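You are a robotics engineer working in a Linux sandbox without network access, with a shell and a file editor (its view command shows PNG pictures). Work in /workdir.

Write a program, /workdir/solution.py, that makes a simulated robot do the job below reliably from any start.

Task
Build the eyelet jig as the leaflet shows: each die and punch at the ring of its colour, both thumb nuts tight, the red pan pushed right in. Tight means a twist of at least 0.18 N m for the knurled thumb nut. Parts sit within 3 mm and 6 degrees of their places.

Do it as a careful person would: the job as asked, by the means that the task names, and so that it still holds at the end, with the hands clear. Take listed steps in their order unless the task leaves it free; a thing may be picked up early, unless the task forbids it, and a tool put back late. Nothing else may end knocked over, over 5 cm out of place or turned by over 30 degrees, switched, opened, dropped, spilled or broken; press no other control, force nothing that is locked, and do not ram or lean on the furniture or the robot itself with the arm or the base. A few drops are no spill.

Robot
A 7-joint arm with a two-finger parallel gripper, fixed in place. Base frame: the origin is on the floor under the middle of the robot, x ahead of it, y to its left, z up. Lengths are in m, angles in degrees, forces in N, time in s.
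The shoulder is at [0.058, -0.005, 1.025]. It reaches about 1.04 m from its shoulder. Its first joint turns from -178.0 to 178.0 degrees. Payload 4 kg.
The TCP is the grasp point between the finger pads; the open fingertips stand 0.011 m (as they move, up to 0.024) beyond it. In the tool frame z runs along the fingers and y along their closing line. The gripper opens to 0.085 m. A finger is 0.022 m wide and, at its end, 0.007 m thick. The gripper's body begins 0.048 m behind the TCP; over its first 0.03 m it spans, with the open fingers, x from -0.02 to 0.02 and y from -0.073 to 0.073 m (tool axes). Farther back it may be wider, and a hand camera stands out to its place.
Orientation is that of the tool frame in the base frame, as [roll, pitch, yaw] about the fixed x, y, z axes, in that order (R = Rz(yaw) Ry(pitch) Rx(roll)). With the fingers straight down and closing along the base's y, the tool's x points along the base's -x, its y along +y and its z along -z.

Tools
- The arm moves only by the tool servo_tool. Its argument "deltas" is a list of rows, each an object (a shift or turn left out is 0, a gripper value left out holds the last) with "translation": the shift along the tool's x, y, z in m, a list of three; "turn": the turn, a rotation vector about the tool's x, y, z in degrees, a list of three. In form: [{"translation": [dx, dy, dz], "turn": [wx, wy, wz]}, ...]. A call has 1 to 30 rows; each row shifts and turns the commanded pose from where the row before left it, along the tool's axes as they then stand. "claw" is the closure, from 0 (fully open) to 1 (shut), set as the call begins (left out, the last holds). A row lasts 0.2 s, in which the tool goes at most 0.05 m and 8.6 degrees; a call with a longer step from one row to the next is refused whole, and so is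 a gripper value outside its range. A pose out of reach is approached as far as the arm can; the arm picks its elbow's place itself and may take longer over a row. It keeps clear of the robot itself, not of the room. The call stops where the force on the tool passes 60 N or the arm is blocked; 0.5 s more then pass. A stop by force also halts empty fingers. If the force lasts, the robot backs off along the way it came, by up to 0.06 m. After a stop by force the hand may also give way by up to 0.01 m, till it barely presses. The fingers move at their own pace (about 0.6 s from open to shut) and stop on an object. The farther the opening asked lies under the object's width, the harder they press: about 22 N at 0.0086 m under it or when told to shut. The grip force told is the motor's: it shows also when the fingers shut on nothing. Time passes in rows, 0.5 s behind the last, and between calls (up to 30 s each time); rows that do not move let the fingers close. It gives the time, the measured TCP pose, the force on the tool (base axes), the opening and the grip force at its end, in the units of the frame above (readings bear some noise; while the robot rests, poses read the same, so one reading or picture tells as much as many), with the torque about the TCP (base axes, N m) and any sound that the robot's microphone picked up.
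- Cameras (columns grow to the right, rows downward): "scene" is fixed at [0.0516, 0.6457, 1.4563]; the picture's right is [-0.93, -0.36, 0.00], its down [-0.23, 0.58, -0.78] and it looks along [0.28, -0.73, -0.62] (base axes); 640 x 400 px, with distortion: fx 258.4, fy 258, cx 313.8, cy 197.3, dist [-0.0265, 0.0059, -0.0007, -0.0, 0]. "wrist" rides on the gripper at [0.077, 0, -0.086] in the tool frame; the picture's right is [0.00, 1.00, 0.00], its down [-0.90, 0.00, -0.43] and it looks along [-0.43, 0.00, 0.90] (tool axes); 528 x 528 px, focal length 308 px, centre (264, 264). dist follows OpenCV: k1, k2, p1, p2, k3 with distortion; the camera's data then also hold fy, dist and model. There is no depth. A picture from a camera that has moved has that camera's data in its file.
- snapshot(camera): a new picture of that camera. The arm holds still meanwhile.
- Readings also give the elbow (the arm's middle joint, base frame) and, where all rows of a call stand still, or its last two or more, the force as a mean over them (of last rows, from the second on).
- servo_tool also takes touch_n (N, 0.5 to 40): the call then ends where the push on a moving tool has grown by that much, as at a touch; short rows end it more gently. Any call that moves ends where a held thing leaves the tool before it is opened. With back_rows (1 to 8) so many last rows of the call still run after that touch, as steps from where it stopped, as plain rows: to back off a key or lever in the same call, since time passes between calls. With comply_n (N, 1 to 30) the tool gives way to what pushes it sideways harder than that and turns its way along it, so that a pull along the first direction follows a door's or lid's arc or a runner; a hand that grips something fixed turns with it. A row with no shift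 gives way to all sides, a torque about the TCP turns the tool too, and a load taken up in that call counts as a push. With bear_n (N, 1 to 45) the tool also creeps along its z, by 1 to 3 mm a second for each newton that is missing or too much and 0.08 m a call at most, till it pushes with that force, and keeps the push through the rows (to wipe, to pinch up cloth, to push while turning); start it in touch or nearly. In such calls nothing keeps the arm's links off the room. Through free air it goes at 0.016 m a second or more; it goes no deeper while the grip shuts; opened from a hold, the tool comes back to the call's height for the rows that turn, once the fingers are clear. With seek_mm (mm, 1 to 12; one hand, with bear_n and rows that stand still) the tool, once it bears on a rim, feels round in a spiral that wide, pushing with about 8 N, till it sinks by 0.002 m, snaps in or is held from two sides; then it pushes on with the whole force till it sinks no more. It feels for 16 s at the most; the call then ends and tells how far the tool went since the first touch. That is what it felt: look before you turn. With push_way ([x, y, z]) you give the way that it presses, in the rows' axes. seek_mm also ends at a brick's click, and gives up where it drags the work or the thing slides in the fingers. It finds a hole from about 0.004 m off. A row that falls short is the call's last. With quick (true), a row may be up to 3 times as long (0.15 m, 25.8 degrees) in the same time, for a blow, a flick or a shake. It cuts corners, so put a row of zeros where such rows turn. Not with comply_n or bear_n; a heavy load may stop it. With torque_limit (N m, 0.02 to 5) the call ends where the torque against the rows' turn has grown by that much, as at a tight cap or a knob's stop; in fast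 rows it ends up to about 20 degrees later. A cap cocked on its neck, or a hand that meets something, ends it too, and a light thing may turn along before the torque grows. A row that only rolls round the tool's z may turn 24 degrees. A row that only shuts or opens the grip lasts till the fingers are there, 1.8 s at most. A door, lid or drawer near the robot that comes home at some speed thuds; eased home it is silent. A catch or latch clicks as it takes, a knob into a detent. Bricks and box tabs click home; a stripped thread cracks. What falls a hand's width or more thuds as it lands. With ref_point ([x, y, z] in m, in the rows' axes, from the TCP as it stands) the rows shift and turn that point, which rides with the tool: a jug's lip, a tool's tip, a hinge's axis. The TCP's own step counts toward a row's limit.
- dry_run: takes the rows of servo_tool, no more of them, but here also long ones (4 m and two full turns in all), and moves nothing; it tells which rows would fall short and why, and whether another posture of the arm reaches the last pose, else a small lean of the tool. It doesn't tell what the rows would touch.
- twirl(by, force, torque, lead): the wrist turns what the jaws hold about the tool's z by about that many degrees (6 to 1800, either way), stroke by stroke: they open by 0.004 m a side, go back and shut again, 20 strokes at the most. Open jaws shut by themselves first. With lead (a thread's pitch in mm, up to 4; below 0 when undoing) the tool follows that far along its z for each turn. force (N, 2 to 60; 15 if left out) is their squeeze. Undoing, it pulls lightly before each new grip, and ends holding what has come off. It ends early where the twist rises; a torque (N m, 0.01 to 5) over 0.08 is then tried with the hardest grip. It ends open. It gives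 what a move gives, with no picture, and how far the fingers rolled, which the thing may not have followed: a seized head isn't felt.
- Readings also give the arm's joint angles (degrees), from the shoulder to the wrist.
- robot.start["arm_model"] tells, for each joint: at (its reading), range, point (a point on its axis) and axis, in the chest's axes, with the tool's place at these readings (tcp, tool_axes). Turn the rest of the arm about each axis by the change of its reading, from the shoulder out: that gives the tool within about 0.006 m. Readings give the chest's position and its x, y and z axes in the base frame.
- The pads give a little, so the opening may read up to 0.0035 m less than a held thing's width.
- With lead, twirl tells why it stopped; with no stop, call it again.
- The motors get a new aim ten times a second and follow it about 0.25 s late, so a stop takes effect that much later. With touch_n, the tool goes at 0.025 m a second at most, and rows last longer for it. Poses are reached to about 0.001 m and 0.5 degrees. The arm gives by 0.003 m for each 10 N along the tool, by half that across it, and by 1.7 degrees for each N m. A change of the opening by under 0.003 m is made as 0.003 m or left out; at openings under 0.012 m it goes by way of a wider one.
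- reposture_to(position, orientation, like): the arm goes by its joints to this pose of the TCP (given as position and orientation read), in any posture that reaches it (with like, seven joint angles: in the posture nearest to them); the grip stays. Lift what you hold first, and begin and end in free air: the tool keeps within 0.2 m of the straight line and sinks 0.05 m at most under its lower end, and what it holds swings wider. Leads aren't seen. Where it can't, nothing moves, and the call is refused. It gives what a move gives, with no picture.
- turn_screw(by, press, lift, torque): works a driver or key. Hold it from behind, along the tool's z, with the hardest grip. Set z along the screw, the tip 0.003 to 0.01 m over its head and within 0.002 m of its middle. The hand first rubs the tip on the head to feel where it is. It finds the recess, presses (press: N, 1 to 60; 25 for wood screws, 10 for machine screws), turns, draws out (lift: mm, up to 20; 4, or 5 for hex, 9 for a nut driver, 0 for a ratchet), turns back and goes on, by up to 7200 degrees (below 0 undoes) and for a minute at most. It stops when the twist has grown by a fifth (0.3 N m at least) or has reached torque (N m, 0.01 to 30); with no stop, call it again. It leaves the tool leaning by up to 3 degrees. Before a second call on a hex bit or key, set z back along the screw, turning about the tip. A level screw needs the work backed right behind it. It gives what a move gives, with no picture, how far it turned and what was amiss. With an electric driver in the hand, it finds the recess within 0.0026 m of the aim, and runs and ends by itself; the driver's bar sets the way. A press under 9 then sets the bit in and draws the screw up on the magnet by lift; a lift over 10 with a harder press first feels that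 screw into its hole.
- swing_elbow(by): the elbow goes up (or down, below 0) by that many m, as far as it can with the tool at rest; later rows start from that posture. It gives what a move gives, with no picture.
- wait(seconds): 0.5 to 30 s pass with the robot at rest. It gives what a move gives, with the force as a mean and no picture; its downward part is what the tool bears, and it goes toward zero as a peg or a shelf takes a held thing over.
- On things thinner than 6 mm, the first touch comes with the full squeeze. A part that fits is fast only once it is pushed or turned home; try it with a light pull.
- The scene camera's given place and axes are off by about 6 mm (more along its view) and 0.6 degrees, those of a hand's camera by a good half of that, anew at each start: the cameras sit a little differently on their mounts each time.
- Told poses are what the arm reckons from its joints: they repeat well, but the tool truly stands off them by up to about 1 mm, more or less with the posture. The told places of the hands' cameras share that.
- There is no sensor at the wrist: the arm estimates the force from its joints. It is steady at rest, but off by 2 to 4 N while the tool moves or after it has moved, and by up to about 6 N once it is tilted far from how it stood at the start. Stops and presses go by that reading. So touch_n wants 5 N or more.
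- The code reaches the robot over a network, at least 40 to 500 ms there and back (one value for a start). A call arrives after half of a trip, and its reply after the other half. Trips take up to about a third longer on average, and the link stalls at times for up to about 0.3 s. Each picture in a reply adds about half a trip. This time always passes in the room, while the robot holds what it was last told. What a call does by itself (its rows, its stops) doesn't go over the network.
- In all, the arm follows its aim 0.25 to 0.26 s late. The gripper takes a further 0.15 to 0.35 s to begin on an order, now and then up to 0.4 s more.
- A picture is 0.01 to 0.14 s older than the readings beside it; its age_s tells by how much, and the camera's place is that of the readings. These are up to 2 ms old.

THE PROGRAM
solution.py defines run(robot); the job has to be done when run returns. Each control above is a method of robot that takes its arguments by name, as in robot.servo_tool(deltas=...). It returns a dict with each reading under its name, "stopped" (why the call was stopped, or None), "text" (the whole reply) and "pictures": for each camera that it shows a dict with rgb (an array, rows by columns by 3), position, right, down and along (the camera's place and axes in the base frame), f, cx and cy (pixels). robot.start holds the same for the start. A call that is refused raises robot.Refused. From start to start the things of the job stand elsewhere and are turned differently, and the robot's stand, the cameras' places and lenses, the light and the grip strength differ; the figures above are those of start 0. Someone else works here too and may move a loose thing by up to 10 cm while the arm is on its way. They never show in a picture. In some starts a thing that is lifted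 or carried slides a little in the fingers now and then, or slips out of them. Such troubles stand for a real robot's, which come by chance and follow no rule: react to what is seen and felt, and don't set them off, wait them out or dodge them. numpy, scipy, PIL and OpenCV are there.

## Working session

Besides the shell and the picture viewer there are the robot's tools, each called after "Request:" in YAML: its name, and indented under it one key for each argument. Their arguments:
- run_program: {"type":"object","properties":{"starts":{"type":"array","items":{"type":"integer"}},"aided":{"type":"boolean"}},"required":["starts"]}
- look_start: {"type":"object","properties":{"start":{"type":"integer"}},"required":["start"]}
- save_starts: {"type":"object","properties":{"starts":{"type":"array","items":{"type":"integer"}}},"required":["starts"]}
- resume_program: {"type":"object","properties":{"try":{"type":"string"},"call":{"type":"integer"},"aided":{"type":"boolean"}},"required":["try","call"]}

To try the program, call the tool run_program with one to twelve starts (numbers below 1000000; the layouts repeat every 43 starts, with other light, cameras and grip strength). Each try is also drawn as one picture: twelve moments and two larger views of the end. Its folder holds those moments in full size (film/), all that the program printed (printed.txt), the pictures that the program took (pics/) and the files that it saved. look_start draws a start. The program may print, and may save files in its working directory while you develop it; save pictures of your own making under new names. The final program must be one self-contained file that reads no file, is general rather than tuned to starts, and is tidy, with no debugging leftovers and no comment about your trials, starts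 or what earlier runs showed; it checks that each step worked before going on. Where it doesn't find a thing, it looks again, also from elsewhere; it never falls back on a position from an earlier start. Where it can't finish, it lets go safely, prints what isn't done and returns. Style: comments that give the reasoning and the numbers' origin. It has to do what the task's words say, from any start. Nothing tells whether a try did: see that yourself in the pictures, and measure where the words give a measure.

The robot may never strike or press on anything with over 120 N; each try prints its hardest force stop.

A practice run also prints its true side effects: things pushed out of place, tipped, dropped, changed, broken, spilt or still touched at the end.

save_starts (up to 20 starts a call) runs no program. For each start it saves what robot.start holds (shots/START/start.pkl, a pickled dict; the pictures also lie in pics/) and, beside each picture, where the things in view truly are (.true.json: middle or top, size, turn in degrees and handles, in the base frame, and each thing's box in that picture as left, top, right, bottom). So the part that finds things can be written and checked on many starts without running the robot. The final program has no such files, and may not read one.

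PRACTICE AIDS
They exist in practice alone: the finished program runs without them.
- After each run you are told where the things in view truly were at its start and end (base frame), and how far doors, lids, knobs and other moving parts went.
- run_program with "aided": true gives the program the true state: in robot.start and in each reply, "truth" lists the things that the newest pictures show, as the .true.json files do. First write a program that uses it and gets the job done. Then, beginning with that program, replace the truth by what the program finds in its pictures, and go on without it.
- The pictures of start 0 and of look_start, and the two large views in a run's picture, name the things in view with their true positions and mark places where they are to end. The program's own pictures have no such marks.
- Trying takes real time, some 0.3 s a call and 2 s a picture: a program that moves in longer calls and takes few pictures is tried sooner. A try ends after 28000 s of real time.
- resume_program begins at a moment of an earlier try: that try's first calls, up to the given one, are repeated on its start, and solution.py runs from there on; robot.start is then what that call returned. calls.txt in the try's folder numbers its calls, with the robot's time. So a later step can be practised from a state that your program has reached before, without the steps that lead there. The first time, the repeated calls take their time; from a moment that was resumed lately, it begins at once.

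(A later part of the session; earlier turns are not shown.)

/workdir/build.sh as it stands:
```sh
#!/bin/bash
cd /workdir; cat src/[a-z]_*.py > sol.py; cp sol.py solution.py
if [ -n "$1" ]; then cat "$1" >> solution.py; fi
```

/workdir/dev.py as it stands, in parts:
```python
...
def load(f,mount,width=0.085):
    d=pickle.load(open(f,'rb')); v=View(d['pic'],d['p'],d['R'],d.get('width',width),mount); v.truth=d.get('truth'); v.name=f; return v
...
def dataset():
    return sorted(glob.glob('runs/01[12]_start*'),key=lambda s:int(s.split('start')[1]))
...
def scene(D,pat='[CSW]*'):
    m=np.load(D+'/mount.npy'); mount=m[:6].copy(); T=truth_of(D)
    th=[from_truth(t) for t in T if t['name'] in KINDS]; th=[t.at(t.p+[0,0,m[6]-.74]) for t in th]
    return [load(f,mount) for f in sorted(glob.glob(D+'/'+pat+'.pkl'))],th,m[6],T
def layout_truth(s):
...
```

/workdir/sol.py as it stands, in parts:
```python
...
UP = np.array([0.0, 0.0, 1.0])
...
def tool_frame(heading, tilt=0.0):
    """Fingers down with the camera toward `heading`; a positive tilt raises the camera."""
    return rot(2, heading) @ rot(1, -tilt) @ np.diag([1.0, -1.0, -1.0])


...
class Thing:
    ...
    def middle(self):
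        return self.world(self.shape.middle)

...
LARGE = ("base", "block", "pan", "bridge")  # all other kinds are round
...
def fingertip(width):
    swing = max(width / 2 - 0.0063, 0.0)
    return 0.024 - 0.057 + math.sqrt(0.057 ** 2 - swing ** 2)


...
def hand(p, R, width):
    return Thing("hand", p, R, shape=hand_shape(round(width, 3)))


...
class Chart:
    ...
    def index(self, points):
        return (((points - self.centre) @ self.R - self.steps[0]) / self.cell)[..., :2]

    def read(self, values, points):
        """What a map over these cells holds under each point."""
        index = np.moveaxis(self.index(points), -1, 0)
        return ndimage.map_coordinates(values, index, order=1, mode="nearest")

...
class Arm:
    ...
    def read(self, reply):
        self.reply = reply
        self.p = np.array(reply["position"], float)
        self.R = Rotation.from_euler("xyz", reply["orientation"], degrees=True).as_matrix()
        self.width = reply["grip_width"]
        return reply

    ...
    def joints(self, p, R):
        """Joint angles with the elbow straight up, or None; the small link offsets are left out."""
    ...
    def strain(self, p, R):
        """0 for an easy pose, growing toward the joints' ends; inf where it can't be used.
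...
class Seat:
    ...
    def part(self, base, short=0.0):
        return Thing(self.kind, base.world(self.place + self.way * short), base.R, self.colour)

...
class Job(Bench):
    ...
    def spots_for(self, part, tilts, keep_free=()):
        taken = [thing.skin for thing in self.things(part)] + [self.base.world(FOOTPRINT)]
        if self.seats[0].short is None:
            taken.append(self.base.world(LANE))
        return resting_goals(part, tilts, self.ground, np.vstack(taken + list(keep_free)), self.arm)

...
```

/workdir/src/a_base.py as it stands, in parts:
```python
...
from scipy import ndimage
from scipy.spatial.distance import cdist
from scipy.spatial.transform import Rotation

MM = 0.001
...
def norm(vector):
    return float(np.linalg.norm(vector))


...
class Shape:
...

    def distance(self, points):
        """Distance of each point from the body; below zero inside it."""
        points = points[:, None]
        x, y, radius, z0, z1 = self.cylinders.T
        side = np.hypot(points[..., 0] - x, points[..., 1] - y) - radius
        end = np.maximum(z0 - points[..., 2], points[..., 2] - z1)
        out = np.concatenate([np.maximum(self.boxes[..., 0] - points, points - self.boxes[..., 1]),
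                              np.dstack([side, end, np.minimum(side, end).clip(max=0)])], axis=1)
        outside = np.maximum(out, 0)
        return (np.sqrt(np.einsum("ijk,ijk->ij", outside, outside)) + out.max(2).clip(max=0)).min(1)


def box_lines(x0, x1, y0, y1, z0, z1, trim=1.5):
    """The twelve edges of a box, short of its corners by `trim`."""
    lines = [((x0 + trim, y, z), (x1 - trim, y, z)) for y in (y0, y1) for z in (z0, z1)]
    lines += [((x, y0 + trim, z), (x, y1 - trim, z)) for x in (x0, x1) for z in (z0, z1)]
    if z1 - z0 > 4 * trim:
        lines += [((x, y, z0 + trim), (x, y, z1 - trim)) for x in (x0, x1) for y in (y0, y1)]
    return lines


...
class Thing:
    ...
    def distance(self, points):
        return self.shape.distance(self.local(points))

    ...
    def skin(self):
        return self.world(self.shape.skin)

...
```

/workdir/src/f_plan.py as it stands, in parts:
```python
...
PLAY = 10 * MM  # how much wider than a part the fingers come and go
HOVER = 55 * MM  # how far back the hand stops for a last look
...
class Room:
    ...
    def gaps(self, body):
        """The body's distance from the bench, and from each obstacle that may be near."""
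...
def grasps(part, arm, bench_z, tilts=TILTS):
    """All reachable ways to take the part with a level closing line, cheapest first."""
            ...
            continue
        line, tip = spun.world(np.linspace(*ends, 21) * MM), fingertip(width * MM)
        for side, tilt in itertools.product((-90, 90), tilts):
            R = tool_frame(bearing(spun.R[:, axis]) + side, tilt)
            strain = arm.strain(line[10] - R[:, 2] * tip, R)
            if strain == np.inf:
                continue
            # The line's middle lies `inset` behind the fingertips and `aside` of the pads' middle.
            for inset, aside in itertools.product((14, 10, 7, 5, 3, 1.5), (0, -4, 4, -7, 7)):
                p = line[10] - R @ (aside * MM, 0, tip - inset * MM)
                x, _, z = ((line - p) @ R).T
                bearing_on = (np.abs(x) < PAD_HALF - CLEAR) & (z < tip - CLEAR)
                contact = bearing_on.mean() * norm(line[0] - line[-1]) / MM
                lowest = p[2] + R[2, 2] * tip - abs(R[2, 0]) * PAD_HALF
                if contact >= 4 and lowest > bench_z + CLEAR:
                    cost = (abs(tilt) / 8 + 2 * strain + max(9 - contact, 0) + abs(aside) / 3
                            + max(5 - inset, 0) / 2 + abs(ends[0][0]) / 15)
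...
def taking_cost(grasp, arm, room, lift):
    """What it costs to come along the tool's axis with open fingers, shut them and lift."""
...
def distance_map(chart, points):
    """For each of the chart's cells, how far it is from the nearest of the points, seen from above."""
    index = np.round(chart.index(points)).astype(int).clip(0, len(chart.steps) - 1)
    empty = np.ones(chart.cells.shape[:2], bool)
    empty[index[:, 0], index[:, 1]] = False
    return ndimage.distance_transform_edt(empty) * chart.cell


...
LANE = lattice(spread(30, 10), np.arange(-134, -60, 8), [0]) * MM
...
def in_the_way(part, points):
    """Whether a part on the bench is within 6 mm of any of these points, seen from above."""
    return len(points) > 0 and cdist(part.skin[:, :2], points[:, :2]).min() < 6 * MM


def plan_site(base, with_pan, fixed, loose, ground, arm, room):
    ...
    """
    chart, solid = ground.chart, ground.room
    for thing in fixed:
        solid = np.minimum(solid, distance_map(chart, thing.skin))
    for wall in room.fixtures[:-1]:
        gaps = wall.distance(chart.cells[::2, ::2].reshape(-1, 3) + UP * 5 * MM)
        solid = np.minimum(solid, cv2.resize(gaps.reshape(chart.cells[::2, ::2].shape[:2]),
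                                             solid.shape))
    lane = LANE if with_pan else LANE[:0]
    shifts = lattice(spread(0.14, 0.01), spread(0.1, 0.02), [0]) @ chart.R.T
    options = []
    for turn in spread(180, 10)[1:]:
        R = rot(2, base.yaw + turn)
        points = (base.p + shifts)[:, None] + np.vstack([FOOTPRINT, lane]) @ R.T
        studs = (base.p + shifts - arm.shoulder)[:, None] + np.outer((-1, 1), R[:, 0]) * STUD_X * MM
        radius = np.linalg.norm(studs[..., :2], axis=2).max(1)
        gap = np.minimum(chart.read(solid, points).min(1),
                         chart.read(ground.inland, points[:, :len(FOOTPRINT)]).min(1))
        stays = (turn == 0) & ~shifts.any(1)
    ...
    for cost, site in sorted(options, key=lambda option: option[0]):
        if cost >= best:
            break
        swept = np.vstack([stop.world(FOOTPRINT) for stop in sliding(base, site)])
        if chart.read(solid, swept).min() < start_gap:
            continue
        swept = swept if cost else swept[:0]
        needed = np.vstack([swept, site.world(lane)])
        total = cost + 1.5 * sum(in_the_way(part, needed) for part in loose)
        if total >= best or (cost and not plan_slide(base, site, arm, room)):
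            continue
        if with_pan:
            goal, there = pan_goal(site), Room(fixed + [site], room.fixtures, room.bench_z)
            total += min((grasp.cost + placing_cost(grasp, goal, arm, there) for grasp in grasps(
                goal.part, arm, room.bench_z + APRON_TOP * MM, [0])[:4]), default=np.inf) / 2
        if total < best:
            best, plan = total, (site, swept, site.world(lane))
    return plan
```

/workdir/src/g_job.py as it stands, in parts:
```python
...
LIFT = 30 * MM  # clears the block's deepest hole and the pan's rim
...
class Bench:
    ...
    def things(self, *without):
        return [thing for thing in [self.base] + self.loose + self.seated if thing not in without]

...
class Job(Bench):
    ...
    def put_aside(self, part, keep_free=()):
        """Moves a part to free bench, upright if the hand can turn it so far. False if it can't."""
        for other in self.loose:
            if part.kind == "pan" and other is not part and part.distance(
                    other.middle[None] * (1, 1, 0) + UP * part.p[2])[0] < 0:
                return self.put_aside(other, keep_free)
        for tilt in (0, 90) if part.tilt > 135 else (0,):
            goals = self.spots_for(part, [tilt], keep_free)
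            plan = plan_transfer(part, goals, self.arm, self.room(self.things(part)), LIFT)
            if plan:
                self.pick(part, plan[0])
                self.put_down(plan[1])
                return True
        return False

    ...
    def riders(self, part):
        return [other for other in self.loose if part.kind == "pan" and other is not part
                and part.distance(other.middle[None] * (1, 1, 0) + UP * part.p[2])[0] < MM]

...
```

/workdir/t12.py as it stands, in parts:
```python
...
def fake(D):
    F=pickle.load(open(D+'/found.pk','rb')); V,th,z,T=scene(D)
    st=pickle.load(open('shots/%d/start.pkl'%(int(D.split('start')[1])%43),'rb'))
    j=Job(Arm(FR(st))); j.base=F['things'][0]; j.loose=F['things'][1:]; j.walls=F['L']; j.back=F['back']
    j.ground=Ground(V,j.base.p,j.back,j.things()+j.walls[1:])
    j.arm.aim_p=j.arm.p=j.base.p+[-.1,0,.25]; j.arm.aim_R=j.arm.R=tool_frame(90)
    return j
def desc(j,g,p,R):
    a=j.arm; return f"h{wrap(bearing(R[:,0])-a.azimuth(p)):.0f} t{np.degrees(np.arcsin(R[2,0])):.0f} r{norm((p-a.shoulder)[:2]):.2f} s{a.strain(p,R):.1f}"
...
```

```bash
cd /workdir && python - <<'E'
p='/workdir/src/a_base.py'; s=open(p).read()
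old=s[s.index('    def distance(self, points):\n        """Distance of each'):s.index('def box_lines')]
new='''    def distance(self, points):
        """Distance of each point from the body; below zero inside it."""
        def signed(*outs):
            outside = np.sqrt(sum(np.maximum(out, 0) ** 2 for out in outs))
            return (outside + np.minimum(functools.reduce(np.maximum, outs), 0)).min(0, initial=9)

        px, py, pz = points = np.ascontiguousarray(points.T)
        x, y, radius, z0, z1 = self.cylinders.T[..., None]
        low, high = self.boxes.T[..., None]
        return np.minimum(signed(np.hypot(px - x, py - y) - radius, np.maximum(z0 - pz, pz - z1)),
                          signed(*np.maximum(low - points[:, None], points[:, None] - high)))


'''
s=s.replace(old,new).replace('from scipy.spatial.distance import cdist\n','from scipy.spatial import KDTree\n'); open(p,'w').write(s)
p='/workdir/src/f_plan.py'; s=open(p).read()
s=s.replace('''    return len(points) > 0 and cdist(part.skin[:, :2], points[:, :2]).min() < 6 * MM
''','''    near = points[np.linalg.norm((points - part.middle)[:, :2], axis=1) < part.shape.radius + 6 * MM]
    return len(near) > 0 and KDTree(near[:, :2]).query(part.skin[:, :2])[0].min() < 6 * MM
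''')
s=s.replace('''        total = cost + 1.5 * sum(in_the_way(part, needed) for part in loose)
''','''        total = cost + 1.5 * sum(chart.read(near, needed).min(initial=9) < 6 * MM for near in clutter)
''').replace('''    lane = LANE if with_pan else LANE[:0]
''','''    lane = LANE if with_pan else LANE[:0]
    clutter = [distance_map(chart, part.skin) for part in loose]
''')
open(p,'w').write(s)
E
./build.sh; export OMP_NUM_THREADS=1; (timeout 550 python t12.py 0 8 > o1.txt 2>&1 &  timeout 550 python t12.py 8 15 > o2.txt 2>&1; wait); cat o1.txt o2.txt
```

```text
runs/011_start43 0 1 11
  spacer         0 h-110 t0 r0.62 s0.0 c0.0 gap14 -> h-117 t0 r0.50 s0.0 gap37 ASIDE tilt0 c1.9 2s
  SLIDE [-100.15  -39.62] 10 c0.0 1s
  pan            0 h-109 t0 r0.62 s0.0 c0.0 gap2 -> h1 t0 r0.65 s0.0 gap3 0s
  brass die      0 h-117 t0 r0.71 s0.0 c3.5 gap10 -> h-117 t0 r0.60 s0.0 gap3 2s
  black die      0 h-125 t0 r0.67 s0.0 c3.5 gap114 -> h-121 t0 r0.59 s0.0 gap3 2s
  spacer         0 h100 t0 r0.64 s0.0 c0.0 gap7 -> h97 t0 r0.60 s0.0 gap9 1s
  spacer         0 h-87 t0 r0.50 s0.0 c0.0 gap39 -> h-80 t0 r0.60 s0.0 gap5 0s
  bridge         0 h134 t0 r0.52 s0.0 c0.0 gap2 -> h91 t0 r0.60 s0.0 gap34 0s
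  nut            0 h-90 t0 r0.68 s0.0 c0.0 gap27 -> h-98 t0 r0.60 s0.0 gap3 0s
  nut            0 h-84 t0 r0.57 s0.0 c0.0 gap26 -> h-80 t0 r0.60 s0.0 gap3 0s
  brass punch    0 h-31 t30 r0.83 s0.0 c3.8 gap25 -> h-43 t30 r0.59 s0.0 gap8 0s
  black punch    0 h-42 t20 r0.78 s0.0 c2.5 gap24 -> h-61 t20 r0.59 s0.0 gap11 0s
runs/012_start45 2 1 7
  pan            0 h-107 t0 r0.48 s0.0 c0.0 gap32 -> h1 t0 r0.53 s0.0 gap3 0s
  black die      0 h-124 t0 r0.61 s0.0 c3.5 gap83 -> h-117 t0 r0.59 s0.0 gap3 2s
  brass die      0 h130 t0 r0.59 s0.0 c3.5 gap3 -> h119 t0 r0.59 s0.0 gap3 3s
  spacer         0 h-82 t0 r0.51 s0.0 c0.0 gap11 -> h-80 t0 r0.59 s0.0 gap5 1s
  spacer         0 h-96 t0 r0.43 s0.0 c0.0 gap21 -> h-97 t0 r0.59 s0.0 gap5 0s
  nut            0 h-79 t0 r0.59 s0.0 c0.0 gap17 -> h-80 t0 r0.59 s0.0 gap3 1s
  nut            0 h-77 t0 r0.53 s0.0 c0.0 gap61 -> h-67 t0 r0.59 s0.0 gap3 0s
  brass punch    0 h-114 t0 r0.65 s0.0 c0.0 gap25 -> h-121 t0 r0.59 s0.0 gap8 0s
  black punch    0 h-109 t0 r0.64 s0.0 c0.0 gap25 -> h-102 t0 r0.59 s0.0 gap8 0s
runs/012_start47 4 1 8
  SLIDE [-20. -20.] 10 c0.0 1s
  pan            0 h-97 t0 r0.51 s0.0 c0.0 gap19 -> h36 t0 r0.63 s0.0 gap3 1s
  black die      0 h-128 t0 r0.61 s0.0 c3.5 gap84 -> h-97 t0 r0.58 s0.0 gap3 2s
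  brass die      0 h-110 t0 r0.58 s0.0 c3.5 gap106 -> h-79 t0 r0.60 s0.0 gap3 2s
  spacer         0 h-113 t-10 r0.73 s0.0 c1.3 gap6 -> h-121 t-10 r0.63 s0.0 gap9 1s
  spacer         0 h-91 t0 r0.57 s0.0 c0.0 gap11 -> h-101 t0 r0.55 s0.0 gap5 0s
  nut            0 h-89 t0 r0.65 s0.0 c1.3 gap14 -> h-91 t0 r0.63 s0.0 gap5 1s
  nut            0 h-83 t0 r0.50 s0.0 c0.0 gap67 -> h-86 t0 r0.55 s0.0 gap3 0s
  brass punch    0 h-119 t0 r0.71 s0.1 c0.4 gap25 -> h-94 t0 r0.60 s0.0 gap8 0s
  black punch    0 h-115 t0 r0.70 s0.0 c0.0 gap25 -> h-82 t0 r0.58 s0.0 gap8 0s
runs/012_start48 5 9 6
  pan            0 h62 t0 r0.45 s0.0 c0.0 gap71 -> h-0 t0 r0.56 s0.0 gap3 0s
  brass die      0 h77 t0 r0.55 s0.0 c5.9 gap6 -> h73 t0 r0.61 s0.0 gap3 3s
  SETBACK the black die can't be gripped
runs/012_start55 12 1 8
  pan            0 h128 t0 r0.58 s0.0 c0.0 gap27 -> h-10 t0 r0.61 s0.0 gap3 0s
  black die      0 h-121 t0 r0.64 s0.0 c3.5 gap84 -> h-127 t0 r0.66 s0.0 gap3 2s
  brass die     69 h-1 t20 r0.62 s0.3 c8.4 gap5 -> h-141 t-49 r0.58 s0.0 gap14 ASIDE tilt0 c0.5 2s
  brass die      0 h-112 t0 r0.58 s0.0 c3.5 gap37 -> h-116 t0 r0.67 s0.0 gap3 2s
  spacer         0 h-77 t0 r0.69 s0.0 c0.0 gap10 -> h-90 t0 r0.68 s0.0 gap5 0s
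  spacer         0 h-88 t0 r0.65 s0.0 c0.0 gap14 -> h-78 t0 r0.66 s0.0 gap5 0s
  nut            0 h-81 t0 r0.65 s0.0 c0.0 gap21 -> h-90 t0 r0.68 s0.0 gap3 0s
  nut            0 h-76 t0 r0.63 s0.0 c0.0 gap30 -> h-78 t0 r0.66 s0.0 gap3 0s
  brass punch    0 h-9 t20 r0.82 s0.5 c3.2 gap7 -> h-11 t20 r0.66 s0.0 gap11 0s
  black punch    0 h-109 t0 r0.71 s0.2 c0.5 gap24 -> h-112 t0 r0.66 s0.0 gap8 0s
runs/012_start56 13 9 4
  spacer         0 h-119 t0 r0.48 s0.0 c0.0 gap11 -> h-121 t0 r0.44 s0.0 gap13 ASIDE tilt0 c1.6 0s
  pan            0 h29 t0 r0.41 s0.0 c0.0 gap85 -> h-24 t0 r0.50 s0.0 gap3 0s
  black die      0 h-94 t0 r0.60 s0.0 c3.5 gap11 -> h-95 t0 r0.55 s0.0 gap3 2s
  SETBACK the brass die can't be gripped
runs/012_start64 21 1 13
  SLIDE [-60.22 -39.67] 40 c0.0 1s
  pan            0 h-31 t0 r0.49 s0.0 c0.0 gap29 -> h-143 t0 r0.64 s0.0 gap3 0s
  black die      0 h-114 t0 r0.61 s0.0 c3.5 gap22 -> h-97 t0 r0.58 s0.0 gap3 2s
  brass die     70 h48 t-10 r0.58 s0.0 c1.2 gap23 -> h-96 t60 r0.57 s0.0 gap18 ASIDE tilt0 c0.1 4s
  brass die      0 h-109 t0 r0.57 s0.0 c3.5 gap17 -> h-79 t0 r0.61 s0.0 gap3 2s
  spacer         0 h-70 t0 r0.67 s0.0 c0.0 gap12 -> h-61 t0 r0.64 s0.0 gap5 0s
  spacer         0 h-83 t0 r0.66 s0.0 c0.0 gap16 -> h-70 t0 r0.56 s0.0 gap5 0s
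  nut            0 h-77 t0 r0.66 s0.0 c0.0 gap17 -> h-76 t0 r0.64 s0.0 gap3 0s
  nut            0 h-75 t0 r0.60 s0.0 c0.0 gap68 -> h-70 t0 r0.56 s0.0 gap3 0s
  brass punch    0 h130 t-38 r0.82 s0.1 c4.8 gap5 -> h146 t-38 r0.60 s0.0 gap12 1s
  black punch    0 h-106 t0 r0.71 s0.1 c0.4 gap25 -> h-82 t0 r0.58 s0.0 gap8 0s
runs/012_start67 24 1 11
  SLIDE [-79.97  -2.13] 0 c0.0 3s
  pan            0 h-128 t0 r0.43 s0.0 c0.0 gap16 -> h-18 t0 r0.56 s0.0 gap3 0s
  black die      0 h-127 t0 r0.57 s0.0 c3.5 gap35 -> h-127 t0 r0.51 s0.0 gap3 2s
  brass die      0 h31 t0 r0.53 s0.0 c3.5 gap9 -> h42 t0 r0.50 s0.0 gap3 3s
  spacer         0 h-85 t0 r0.47 s0.0 c0.0 gap9 -> h-87 t0 r0.49 s0.0 gap5 0s
  spacer         0 h-107 t0 r0.42 s0.0 c0.0 gap11 -> h-101 t0 r0.53 s0.0 gap5 0s
  nut            0 h-88 t0 r0.60 s0.0 c0.0 gap14 -> h-87 t0 r0.49 s0.0 gap3 0s
  nut            0 h-78 t0 r0.56 s0.0 c0.0 gap16 -> h-71 t0 r0.53 s0.0 gap3 0s
  brass punch    0 h-118 t0 r0.71 s0.1 c0.2 gap12 -> h-123 t0 r0.50 s0.0 gap8 0s
  black punch    0 h-116 t0 r0.59 s0.0 c0.0 gap24 -> h-112 t0 r0.51 s0.0 gap8 0s
runs/012_start68 25 1 7
  bridge         0 h105 t0 r0.55 s0.0 c0.0 gap21 -> h113 t0 r0.51 s0.0 gap59 ASIDE tilt0 c2.5 0s
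  pan            0 h-5 t0 r0.51 s0.0 c0.0 gap57 -> h-5 t0 r0.61 s0.0 gap3 0s
  black die      0 h-115 t0 r0.70 s0.0 c4.9 gap7 -> h-108 t0 r0.66 s0.0 gap3 2s
  brass die      0 h-22 t0 r0.64 s0.0 c3.5 gap13 -> h-66 t0 r0.66 s0.0 gap3 2s
  spacer         0 h-79 t0 r0.67 s0.0 c0.0 gap38 -> h-85 t0 r0.67 s0.0 gap5 0s
  spacer         0 h-72 t0 r0.50 s0.0 c0.0 gap11 -> h-74 t0 r0.66 s0.0 gap5 0s
  nut            0 h-44 t10 r0.74 s0.0 c3.9 gap11 -> h-40 t10 r0.67 s0.0 gap5 0s
  nut            0 h-74 t0 r0.61 s0.0 c0.0 gap68 -> h-74 t0 r0.66 s0.0 gap3 0s
  brass punch    0 h-19 t30 r0.84 s0.0 c3.8 gap19 -> h-52 t30 r0.66 s0.0 gap11 0s
  black punch    0 h-62 t10 r0.71 s0.0 c1.2 gap24 -> h-78 t10 r0.66 s0.0 gap7 0s
runs/011_start69 26 1 9
  bridge         0 h-61 t0 r0.59 s0.0 c0.0 gap32 -> h-1 t0 r0.62 s0.0 gap49 ASIDE tilt0 c2.8 1s
  SLIDE [-69.9  -20.34] 0 c0.2 1s
  pan            0 h54 t0 r0.52 s0.0 c0.0 gap33 -> h1 t0 r0.59 s0.0 gap3 0s
  black die      0 h-110 t0 r0.67 s0.0 c6.1 gap3 -> h-117 t0 r0.64 s0.0 gap4 2s
  brass die      0 h77 t0 r0.65 s0.0 c4.9 gap5 -> h75 t0 r0.64 s0.0 gap3 2s
  spacer         0 h-80 t0 r0.72 s0.2 c0.5 gap11 -> h-80 t0 r0.64 s0.0 gap5 0s
  spacer         0 h-66 t0 r0.66 s0.0 c0.0 gap15 -> h-68 t0 r0.65 s0.0 gap5 0s
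  bridge         0 h-1 t10 r0.61 s0.0 c2.2 gap11 -> h-89 t10 r0.64 s0.0 gap34 0s
  nut            0 h-71 t0 r0.66 s0.0 c1.3 gap69 -> h-80 t0 r0.64 s0.0 gap5 0s
  nut            0 h-69 t0 r0.59 s0.0 c0.0 gap67 -> h-68 t0 r0.65 s0.0 gap3 0s
  black punch    0 h-41 t60 r0.89 s0.0 c7.5 gap6 -> h-88 t60 r0.64 s0.0 gap11 0s
  brass punch    0 h-28 t30 r0.84 s0.1 c3.8 gap31 -> h-61 t30 r0.64 s0.0 gap11 1s
runs/012_start71 28 1 16
  spacer         0 h-98 t0 r0.52 s0.0 c0.0 gap10 -> h-100 t0 r0.55 s0.0 gap38 ASIDE tilt0 c0.8 1s
  pan            0 h-1 t0 r0.46 s0.0 c0.0 gap64 -> h19 t0 r0.47 s0.0 gap149 ASIDE tilt0 c2.7 0s
  pan            0 h19 t0 r0.47 s0.0 c0.0 gap149 -> h-11 t0 r0.57 s0.0 gap3 0s
  black die      0 h-28 t0 r0.61 s0.0 c3.5 gap14 -> h-53 t0 r0.62 s0.0 gap3 2s
  brass die     91 h-139 t-30 r0.50 s0.1 c3.9 gap46 -> h-98 t61 r0.52 s0.0 gap26 ASIDE tilt0 c0.1 8s
  brass die      0 h-111 t0 r0.52 s0.0 c3.5 gap41 -> h-116 t0 r0.62 s0.0 gap3 2s
  spacer         0 h-87 t0 r0.62 s0.0 c0.0 gap14 -> h-91 t0 r0.63 s0.0 gap5 0s
  spacer         0 h-85 t0 r0.55 s0.0 c0.0 gap36 -> h-79 t0 r0.61 s0.0 gap5 0s
  nut            0 h-78 t0 r0.63 s0.0 c0.0 gap27 -> h-76 t0 r0.63 s0.0 gap3 1s
  nut            0 h-98 t0 r0.46 s0.0 c0.0 gap60 -> h-94 t0 r0.61 s0.0 gap5 0s
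  brass punch    0 h-120 t0 r0.70 s0.0 c0.0 gap25 -> h-116 t0 r0.62 s0.0 gap8 0s
  black punch    0 h-110 t0 r0.65 s0.0 c0.0 gap15 -> h-113 t0 r0.62 s0.0 gap8 0s
runs/011_start79 36 1 8
  pan            0 h8 t0 r0.48 s0.0 c0.0 gap33 -> h163 t0 r0.49 s1.0 gap3 0s
  black die      0 h-130 t0 r0.63 s0.0 c5.9 gap6 -> h-134 t0 r0.55 s0.0 gap3 2s
  brass die      0 h7 t0 r0.53 s0.0 c3.5 gap25 -> h43 t0 r0.55 s0.0 gap3 2s
  spacer         0 h-12 t10 r0.60 s0.0 c1.2 gap9 -> h-7 t10 r0.56 s0.0 gap9 1s
  spacer         0 h-125 t0 r0.58 s0.0 c0.0 gap22 -> h-114 t0 r0.53 s0.0 gap5 0s
  nut            0 h-122 t0 r0.52 s0.0 c0.0 gap12 -> h-127 t0 r0.57 s0.0 gap3 1s
  nut            0 h-126 t0 r0.46 s0.0 c0.0 gap30 -> h-129 t0 r0.53 s0.0 gap3 0s
  brass punch    0 h12 t0 r0.70 s0.0 c0.0 gap12 -> h28 t0 r0.55 s0.0 gap8 0s
  black punch    0 h20 t0 r0.63 s0.0 c0.0 gap21 -> h46 t0 r0.54 s0.0 gap8 0s
runs/012_start81 38 1 9
  bridge         0 h77 t0 r0.46 s0.0 c0.0 gap26 -> h124 t0 r0.45 s0.0 gap30 ASIDE tilt0 c2.1 0s
  pan            0 h-29 t0 r0.50 s0.0 c0.0 gap59 -> h1 t0 r0.52 s0.0 gap104 ASIDE tilt0 c2.0 0s
  pan            0 h1 t0 r0.52 s0.0 c0.0 gap104 -> h-22 t0 r0.54 s0.0 gap3 0s
  black die      0 h-130 t0 r0.68 s0.0 c3.5 gap6 -> h-123 t0 r0.59 s0.0 gap3 2s
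  brass die      0 h-126 t0 r0.57 s0.0 c3.5 gap21 -> h-127 t0 r0.60 s0.0 gap3 2s
  spacer         0 h151 t0 r0.65 s0.2 c0.3 gap10 -> h139 t0 r0.62 s0.0 gap9 1s
  spacer         0 h142 t0 r0.63 s0.0 c0.0 gap8 -> h136 t0 r0.58 s0.0 gap9 1s
  nut            0 h-94 t0 r0.56 s0.0 c1.3 gap36 -> h-101 t0 r0.62 s0.0 gap5 1s
  nut            0 h-89 t0 r0.45 s0.0 c0.0 gap67 -> h-89 t0 r0.58 s0.0 gap3 0s
  brass punch    0 h-118 t-10 r0.72 s0.0 c1.2 gap10 -> h-112 t-10 r0.60 s0.0 gap7 0s
  black punch    0 h-52 t0 r0.67 s0.0 c0.0 gap11 -> h-78 t0 r0.59 s0.0 gap8 1s
runs/012_start83 40 7 9
  brass die      0 h53 t0 r0.52 s0.0 c1.3 gap6 -> h47 t0 r0.56 s0.0 gap33 ASIDE tilt0 c0.5 2s
  pan            0 h-73 t0 r0.50 s0.0 c0.0 gap65 -> h-13 t0 r0.59 s0.0 gap3 0s
  black die      0 h-92 t0 r0.66 s0.0 c3.5 gap15 -> h-85 t0 r0.64 s0.0 gap3 2s
  brass die      0 h-118 t0 r0.56 s0.0 c3.5 gap125 -> h-118 t0 r0.65 s0.0 gap3 2s
  spacer         0 h-109 t-10 r0.72 s0.0 c2.7 gap9 -> h-122 t-10 r0.65 s0.0 gap9 2s
  SETBACK the spacer can't be gripped
runs/012_start85 42 1 7
  pan            0 h-140 t0 r0.61 s0.0 c0.0 gap24 -> h-20 t0 r0.59 s0.0 gap3 0s
  black die      0 h-129 t0 r0.69 s0.0 c3.5 gap24 -> h-137 t0 r0.63 s0.0 gap3 2s
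  brass die      0 h-61 t0 r0.65 s0.0 c3.5 gap3 -> h-80 t0 r0.65 s0.0 gap3 2s
  spacer         0 h1 t10 r0.77 s0.1 c1.5 gap7 -> h-9 t10 r0.66 s0.0 gap9 1s
  spacer         0 h-89 t0 r0.56 s0.0 c0.0 gap68 -> h-88 t0 r0.62 s0.0 gap5 0s
  nut            0 h-91 t0 r0.64 s0.0 c1.3 gap15 -> h-99 t0 r0.66 s0.0 gap5 1s
  nut            0 h-87 t0 r0.50 s0.0 c0.0 gap56 -> h-88 t0 r0.62 s0.0 gap3 0s
  brass punch    0 h-4 t10 r0.77 s0.5 c2.3 gap40 -> h25 t10 r0.64 s0.0 gap7 0s
  black punch    0 h-118 t0 r0.70 s0.0 c0.0 gap25 -> h-122 t0 r0.63 s0.0 gap8 0s
```

```bash
cd /workdir && python - <<'E'
p='/workdir/src/f_plan.py'; s=open(p).read()
s=s.replace("itertools.product((14, 10, 7, 5, 3, 1.5), (0, -4, 4, -7, 7))","itertools.product((14, 10, 7, 5, 3, 2), (0, -4, 4, -7, 7, -9, 9))")
open(p,'w').write(s)
p='/workdir/src/g_job.py'; s=open(p).read()
s=s.replace('''        for other in self.loose:
            if part.kind == "pan" and other is not part and part.distance(
                    other.middle[None] * (1, 1, 0) + UP * part.p[2])[0] < 0:
                return self.put_aside(other, keep_free)
        for tilt in (0, 90) if part.tilt > 135 else (0,):
''','''        if self.riders(part):
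            return self.put_aside(self.riders(part)[0], keep_free)
        # A die on its head takes two turns; it falls on to its side from 125 degrees and less.
        for tilt in (90, 105) if part.tilt > 135 else (0,):
''')
open(p,'w').write(s)
E
./build.sh; export OMP_NUM_THREADS=1; sed -i "s/ or ' t0 ' not in l and ' t-0 ' not in l or re.search(r'gap-?\\\\d ',l)//" t12.py; (for i in 3 5; do timeout 250 python t12.py $i $((i+1)); done > o1.txt 2>&1 &  for i in 10 12; do timeout 250 python t12.py $i $((i+1)); done > o2.txt 2>&1; wait); cat o1.txt o2.txt
cat > t14.py <<'E'
from t12 import *
j=fake(dataset()[13]); a=j.arm
sp=max([t for t in j.loose if t.kind=='spacer'],key=lambda t:norm(t.p-a.shoulder)); print(sp.p,j.base.p,[w.distance(sp.middle[None]) for w in j.walls],j.ground.distance(sp.middle[None]),[(str(t),t.distance(sp.skin).min()) for t in j.things(sp)])
room=j.room(j.things(sp)); G=grasps(sp,a,room.bench_z); print(len(G))
R=[]
for g in G:
    h=hand(g.p,g.R,g.width+PLAY); gaps=room.gaps(h); R.append((gaps.min(),gaps.argmin(),desc(j,g,g.p,g.R),a.strain(g.p+UP*LIFT,g.R),a.strain(g.p-g.R[:,2]*HOVER,g.R),taking_cost(g,a,room,LIFT)))
R.sort(key=lambda r:-r[0]); print(*R[:12],sep='\n')
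E
python t14.py
```

```text
runs/012_start48 5 9 14
  SETBACK the black die can't be gripped
runs/012_start56 13 9 7
  spacer         0 h-119 t0 r0.48 s0.0 c0.0 gap11 -> h-121 t0 r0.44 s0.0 gap13 ASIDE tilt0 c1.6 0s
  SETBACK the brass die can't be gripped
runs/012_start71 28 1 12
  spacer         0 h-98 t0 r0.52 s0.0 c0.0 gap10 -> h-100 t0 r0.55 s0.0 gap38 ASIDE tilt0 c0.8 1s
  brass die     91 h-139 t-38 r0.50 s0.0 c8.7 gap3 -> h-107 t53 r0.53 s0.0 gap36 ASIDE tilt0 c0.6 3s
runs/012_start81 38 1 11
  bridge         0 h77 t0 r0.46 s0.0 c0.0 gap26 -> h124 t0 r0.45 s0.0 gap30 ASIDE tilt0 c2.1 0s
  brass die      0 h-36 t0 r0.57 s0.0 c0.0 gap2 -> h-42 t0 r0.61 s0.0 gap33 ASIDE tilt0 c0.5 1s
[ 0.83 -0.18  0.74] [0.69 0.12 0.74] [array([0.1]), array([0.08]), array([0.07]), array([0.66])] [0.07] [('base', np.float64(0.22613406002552944)), ('bridge', np.float64(0.29753537371953387)), ('pan', np.float64(0.36752003812563233)), ('block', np.float64(0.41460950765440596)), ('brass die', np.float64(0.44263858109409965)), ('nut', np.float64(0.3490055583495264)), ('nut', np.float64(0.18585797263869996)), ('brass punch', np.float64(0.5129175817142515)), ('spacer', np.float64(0.05131494505829722)), ('black punch', np.float64(0.43072213502194856)), ('black die', np.float64(0.5436797362051013))]
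1797
(np.float64(0.00040039623926344404), np.int64(2), 'h28 t50 r0.78 s0.0', 0.002437795515692441, 0.0, inf)
(np.float64(-0.00021278390408526891), np.int64(2), 'h28 t50 r0.78 s0.0', 0.0029808202619214024, 0.0, inf)
(np.float64(-0.0005601555838525936), np.int64(2), 'h28 t50 r0.78 s0.0', 0.0026007654509923196, 0.0, inf)
(np.float64(-0.0006726690115968173), np.int64(2), 'h28 t50 r0.78 s0.0', 0.0033853155549712216, 0.0, inf)
(np.float64(-0.0009792590832712017), np.int64(2), 'h28 t50 r0.78 s0.0', 0.0036498102163388343, 0.0, inf)
(np.float64(-0.0011733357272013063), np.int64(2), 'h28 t50 r0.78 s0.0', 0.0031578947648848387, 0.0, inf)
(np.float64(-0.001633220834712855), np.int64(2), 'h28 t50 r0.78 s0.0', 0.0035714846043443534, 0.0, inf)
(np.float64(-0.0018905649826435472), np.int64(6), 'h28 t50 r0.78 s0.0', 0.0019062895494724225, 0.0, inf)
(np.float64(-0.001939810906387281), np.int64(2), 'h28 t50 r0.78 s0.0', 0.0038413344375137206, 0.0, inf)
(np.float64(-0.0024212514133543084), np.int64(6), 'h28 t50 r0.78 s0.0', 0.0023616111372867362, 0.0, inf)
(np.float64(-0.0024212514133543257), np.int64(6), 'h28 t50 r0.78 s0.0', 0.0020529055169225207, 0.0, inf)
(np.float64(-0.002481259230084648), np.int64(2), 'h28 t50 r0.78 s0.0', 0.002941454232960442, 0.0, inf)
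```

```bash
cd /workdir && export OMP_NUM_THREADS=1; cat >> t14.py <<'E'
seen=set()
for r in R:
    k=r[2].rsplit(' ',2)[0]
    if k not in seen: seen.add(k); print(k,round(r[0]*1000,1),r[1],end=' | ')
print([(w.kind,w.p,w.shape.boxes[0,1]) for w in j.walls]); print([t for t in layout_truth(40) if 'leaflet' in t['name']])
j=fake(dataset()[5]); a=j.arm
d=[t for t in j.loose if t.tilt>135][0]; room=j.room(j.things(d)); G=grasps(d,a,room.bench_z); print(d.p,d.tilt,len(G))
ok=[g for g in G if taking_cost(g,a,room,LIFT)<np.inf]; print(len(ok)); print(sorted({(round(np.degrees(np.arcsin(g.R[2,0]))),round(g.cost)) for g in ok}))
goals=j.spots_for(d,[105]); print(len(goals),goals[0].part.tilt)
E
python t14.py | tail -6 | cut -c1-2500
```

```text
h28 t50 0.4 2 | h13 t40 -2.6 3 | h28 t40 -3.5 2 | h-167 t-38 -3.9 3 | h28 t60 -4.0 5 | h28 t20 -4.1 2 | h-152 t-20 -4.1 2 | h28 t30 -4.4 2 | h-152 t-30 -4.4 2 | h-152 t-38 -4.4 2 | h-153 t-30 -7.2 2 | h27 t30 -7.2 2 | h27 t20 -8.0 3 | h-153 t-20 -8.0 3 | h42 t20 -8.8 2 | h-138 t-20 -8.8 2 | h43 t20 -9.1 2 | h-137 t-20 -9.1 2 | h13 t30 -9.2 3 | h-167 t-30 -9.2 3 | h13 t20 -9.3 3 | h-167 t-20 -9.3 3 | h43 t30 -12.3 2 | h-137 t-30 -12.3 2 | h42 t30 -12.7 2 | h-138 t-30 -12.7 2 | h-47 t20 -13.4 3 | h133 t-20 -13.5 3 | h-137 t-38 -14.1 2 | h43 t40 -14.7 2 | h-136 t-38 -15.5 2 | h-2 t20 -15.6 3 | h44 t40 -16.0 2 | h132 t-20 -16.3 3 | h-48 t20 -16.3 3 | h43 t50 -16.4 2 | h44 t50 -16.4 2 | h-2 t30 -16.4 3 | h58 t30 -16.9 2 | h-122 t-30 -16.9 2 | h43 t60 -17.3 2 | h44 t60 -17.9 2 | h57 t30 -18.1 2 | h-123 t-30 -18.1 2 | h-17 t20 -19.9 3 | h163 t-20 -19.9 3 | h133 t-30 -20.1 3 | h-47 t30 -20.1 3 | h-32 t20 -20.3 3 | h148 t-20 -20.3 3 | h-122 t-38 -20.5 2 | h58 t40 -21.2 2 | h59 t30 -22.2 2 | h-121 t-30 -22.2 2 | h-18 t20 -22.5 3 | h162 t-20 -22.5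 3 | h132 t-30 -23.4 3 | h-48 t30 -23.4 3 | h-17 t30 -23.5 3 | h163 t-30 -23.5 3 | h-18 t30 -24.1 3 | h162 t-30 -24.1 3 | h-121 t-38 -24.3 2 | h-33 t20 -24.4 3 | h147 t-20 -24.4 3 | h58 t50 -25.3 2 | h59 t40 -25.4 2 | h162 t-38 -26.0 3 | h163 t-38 -26.0 3 | h-18 t40 -26.1 3 | h-17 t40 -26.3 3 | h133 t-38 -26.7 3 | h-47 t40 -26.8 3 | h132 t-38 -27.1 3 | h-48 t40 -27.7 3 | h59 t50 -28.3 2 | h58 t60 -28.5 2 | h-18 t50 -28.8 3 | h-32 t30 -29.0 3 | h148 t-30 -29.0 3 | h-17 t50 -29.0 3 | h59 t60 -29.1 2 | h147 t-30 -29.2 3 | h-33 t30 -29.2 3 | h-48 t50 -30.1 3 | h-33 t50 -30.1 3 | h147 t-38 -30.6 3 | h-32 t40 -30.8 3 | h-33 t40 -30.8 3 | h148 t-38 -31.1 3 | h-48 t60 -31.2 3 | h-64 t50 -31.2 3 | h-63 t50 -31.3 3 | h-62 t40 -31.3 3 | h-32 t50 -31.4 3 | h-64 t40 -31.5 3 | h-63 t40 -31.5 3 | h-63 t60 -31.5 3 | h-33 t60 -31.6 3 | h-64 t60 -31.6 3 | h117 t-38 -31.8 3 | h116 t-38 -31.8 3 | h-49 t60 -31.9 3 | h118 t-38 -31.9 3 | h-49 t50 -32.0 3 | [('wall', array([0.76, 0.12, 0.74]), array([-1.,  1.])), ('leaflet', array([0.78, 0.12, 0.74]), array([-0.79, -0.37])), ('leaflet', array([0.76, 0.12, 0.74]), array([-0.23,  0.2 ])), ('leaflet', array([0.74, 0.12, 0.74]), array([0.37, 0.79]))]
[{'name': 'eyelet jig leaflet', 'centre': [0.839, 0.104, 0.88], 'size': [0.42, 0.165, 0.279], 'yaw': -90.0, 'tilt': 0, 'foot_top_z': [0.74, 1.019]}]
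[0.48 0.3  0.76] 180.0 373
320
[(-38, 13), (-30, 12), (-30, 13), (-30, 14), (-20, 10), (-20, 11), (-20, 12), (-10, 9), (0, 5), (0, 6), (0, 7), (0, 8), (0, 9), (10, 9), (10, 10), (10, 11), (20, 10), (20, 11), (20, 12), (30, 12), (30, 13), (30, 14), (40, 13), (40, 15)]
216 105.00000000000001
```

```bash
cd /workdir && export OMP_NUM_THREADS=1; cat > t14.py <<'E'
from t12 import *
j=fake(dataset()[5]); a=j.arm
d=[t for t in j.loose if t.tilt>135][0]; room=j.room(j.things(d)); G=grasps(d,a,room.bench_z); print(d.p*1000,room.bench_z,d.tilt,len(G))
print(sorted({(round(np.degrees(np.arcsin(g.R[2,0]))),round(g.cost)) for g in G}))
for D in dataset():
    F=pickle.load(open(D+'/found.pk','rb')); V,th,z,T=scene(D,'C0')
    print(D[9:],' '.join(f"{c.kind[:3]}{(c.skin[:,2].min()-z)*1000:.1f}" for c in F['things'] if c.kind not in LARGE))
j=fake(dataset()[13]); a=j.arm
sp=max([t for t in j.loose if t.kind=='spacer'],key=lambda t:norm(t.p-a.shoulder)); j.loose=[t for t in j.loose if t.kind!='spacer']; room=j.room(j.things(sp))
for h in range(-10,25,5):
  for t in range(30,70,5):
    R=tool_frame(h,t); p=sp.p+UP*.022-R[:,2]*(fingertip(.0184)-.005); g=room.gaps(hand(p,R,.0284)); print(f"{g.min()*1000:5.1f}/{g.argmin()}/{a.joints(p,R)[5]:3.0f}",end=' ')
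  print(h)
E
python t14.py | cut -c1-2500
```

```text
[480.59 298.35 760.43] 0.7401 180.0 373
[(-38, 13), (-38, 14), (-38, 15), (-30, 12), (-30, 13), (-30, 14), (-20, 10), (-20, 11), (-20, 12), (-10, 9), (0, 5), (0, 6), (0, 7), (0, 8), (0, 9), (10, 9), (10, 10), (10, 11), (20, 10), (20, 11), (20, 12), (30, 12), (30, 13), (30, 14), (40, 13), (40, 14), (40, 15), (50, 14), (50, 15), (50, 16), (60, 15), (60, 16), (60, 17)]
start43 spa0.3 spa-0.0 die0.2 die-0.7 pun-0.0 nut0.6 nut-0.1 pun4.6
start45 spa-0.6 die13.2 pun5.1 spa-0.5 nut-0.3 pun5.0 nut-0.5 die-0.5
start47 spa-0.6 die0.3 die0.7 pun5.1 nut-0.7 spa-1.2 nut-1.1 pun5.2
start48 pun0.3 spa0.2 spa1.8 die-0.4 nut-0.3 nut-0.3 die0.9 pun-0.3
start55 spa0.0 die0.2 pun5.2 spa-0.2 pun0.2 nut-0.9 nut-0.6 die0.3
start56 pun0.4 nut-0.4 spa-1.0 nut-0.5 die-0.4 spa-0.3 pun-0.0 die-0.9
start64 die-0.0 spa-0.4 pun4.9 nut-0.6 spa0.1 nut-0.7 pun-0.4 die-0.2
start67 spa-0.4 spa-0.2 die-0.1 pun0.6 die-0.6 nut-0.5 nut-0.4 pun0.2
start68 pun5.3 die-0.3 pun0.1 spa-0.6 nut-1.5 nut-0.6 spa-0.2 die-0.5
start69 die11.8 spa-0.2 pun-0.1 die-0.7 spa-0.5 pun-0.5 nut-1.1 nut-1.0
start71 spa-1.9 nut-0.5 die-0.1 spa-0.6 pun0.6 nut-0.4 pun0.3 die3.9
start79 pun-0.2 die0.4 nut-0.4 nut-0.8 spa-0.4 pun-0.2 spa0.1 die-0.4
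start81 nut-0.9 pun-0.1 spa0.0 spa-0.0 pun0.0 nut-1.4 die1.1 die-1.5
start83 die-0.6 nut0.1 nut-0.7 pun-0.5 spa-0.7 pun3.0 die-0.5 spa-1.2
start85 nut0.1 die13.3 spa-0.6 pun5.2 pun-0.3 nut-1.0 die-0.7 spa-0.6
-14.1/3/ 25 -14.2/3/ 15 -14.0/3/  5 -13.8/3/  7 -11.6/3/ 16  -9.2/3/ 26  -7.5/3/ 35  -9.5/3/ 45 -10
-11.5/3/ 26 -11.4/3/ 16 -11.3/3/  8  -8.6/3/  9  -5.6/3/ 17  -3.2/3/ 26  -1.9/5/ 36  -4.5/5/ 44 -5
 -9.3/3/ 28  -9.2/3/ 19  -6.3/3/ 13  -2.9/3/ 13   0.1/3/ 19   2.6/3/ 27   2.1/5/ 36  -1.0/5/ 44 0
 -7.5/3/ 31  -4.5/3/ 22  -0.7/3/ 17   2.7/3/ 17   5.0/5/ 22  -5.0/5/ 29  -7.3/5/ 37  -8.9/5/ 44 5
 -3.3/3/ 34  -2.3/2/ 27  -1.0/2/ 22   2.4/2/ 22   5.0/5/ 25  -5.0/5/ 31 -10.6/5/ 38 -17.6/5/ 45 10
 -4.9/2/ 37  -4.5/2/ 31  -4.4/2/ 27  -3.7/2/ 27  -0.9/2/ 29  -4.5/5/ 34 -10.6/5/ 39 -17.2/5/ 46 15
 -7.8/2/ 41  -7.5/2/ 36  -8.2/2/ 32  -8.1/2/ 32  -7.2/2/ 33  -5.0/2/ 37 -10.6/5/ 42 -17.3/5/ 48 20
```

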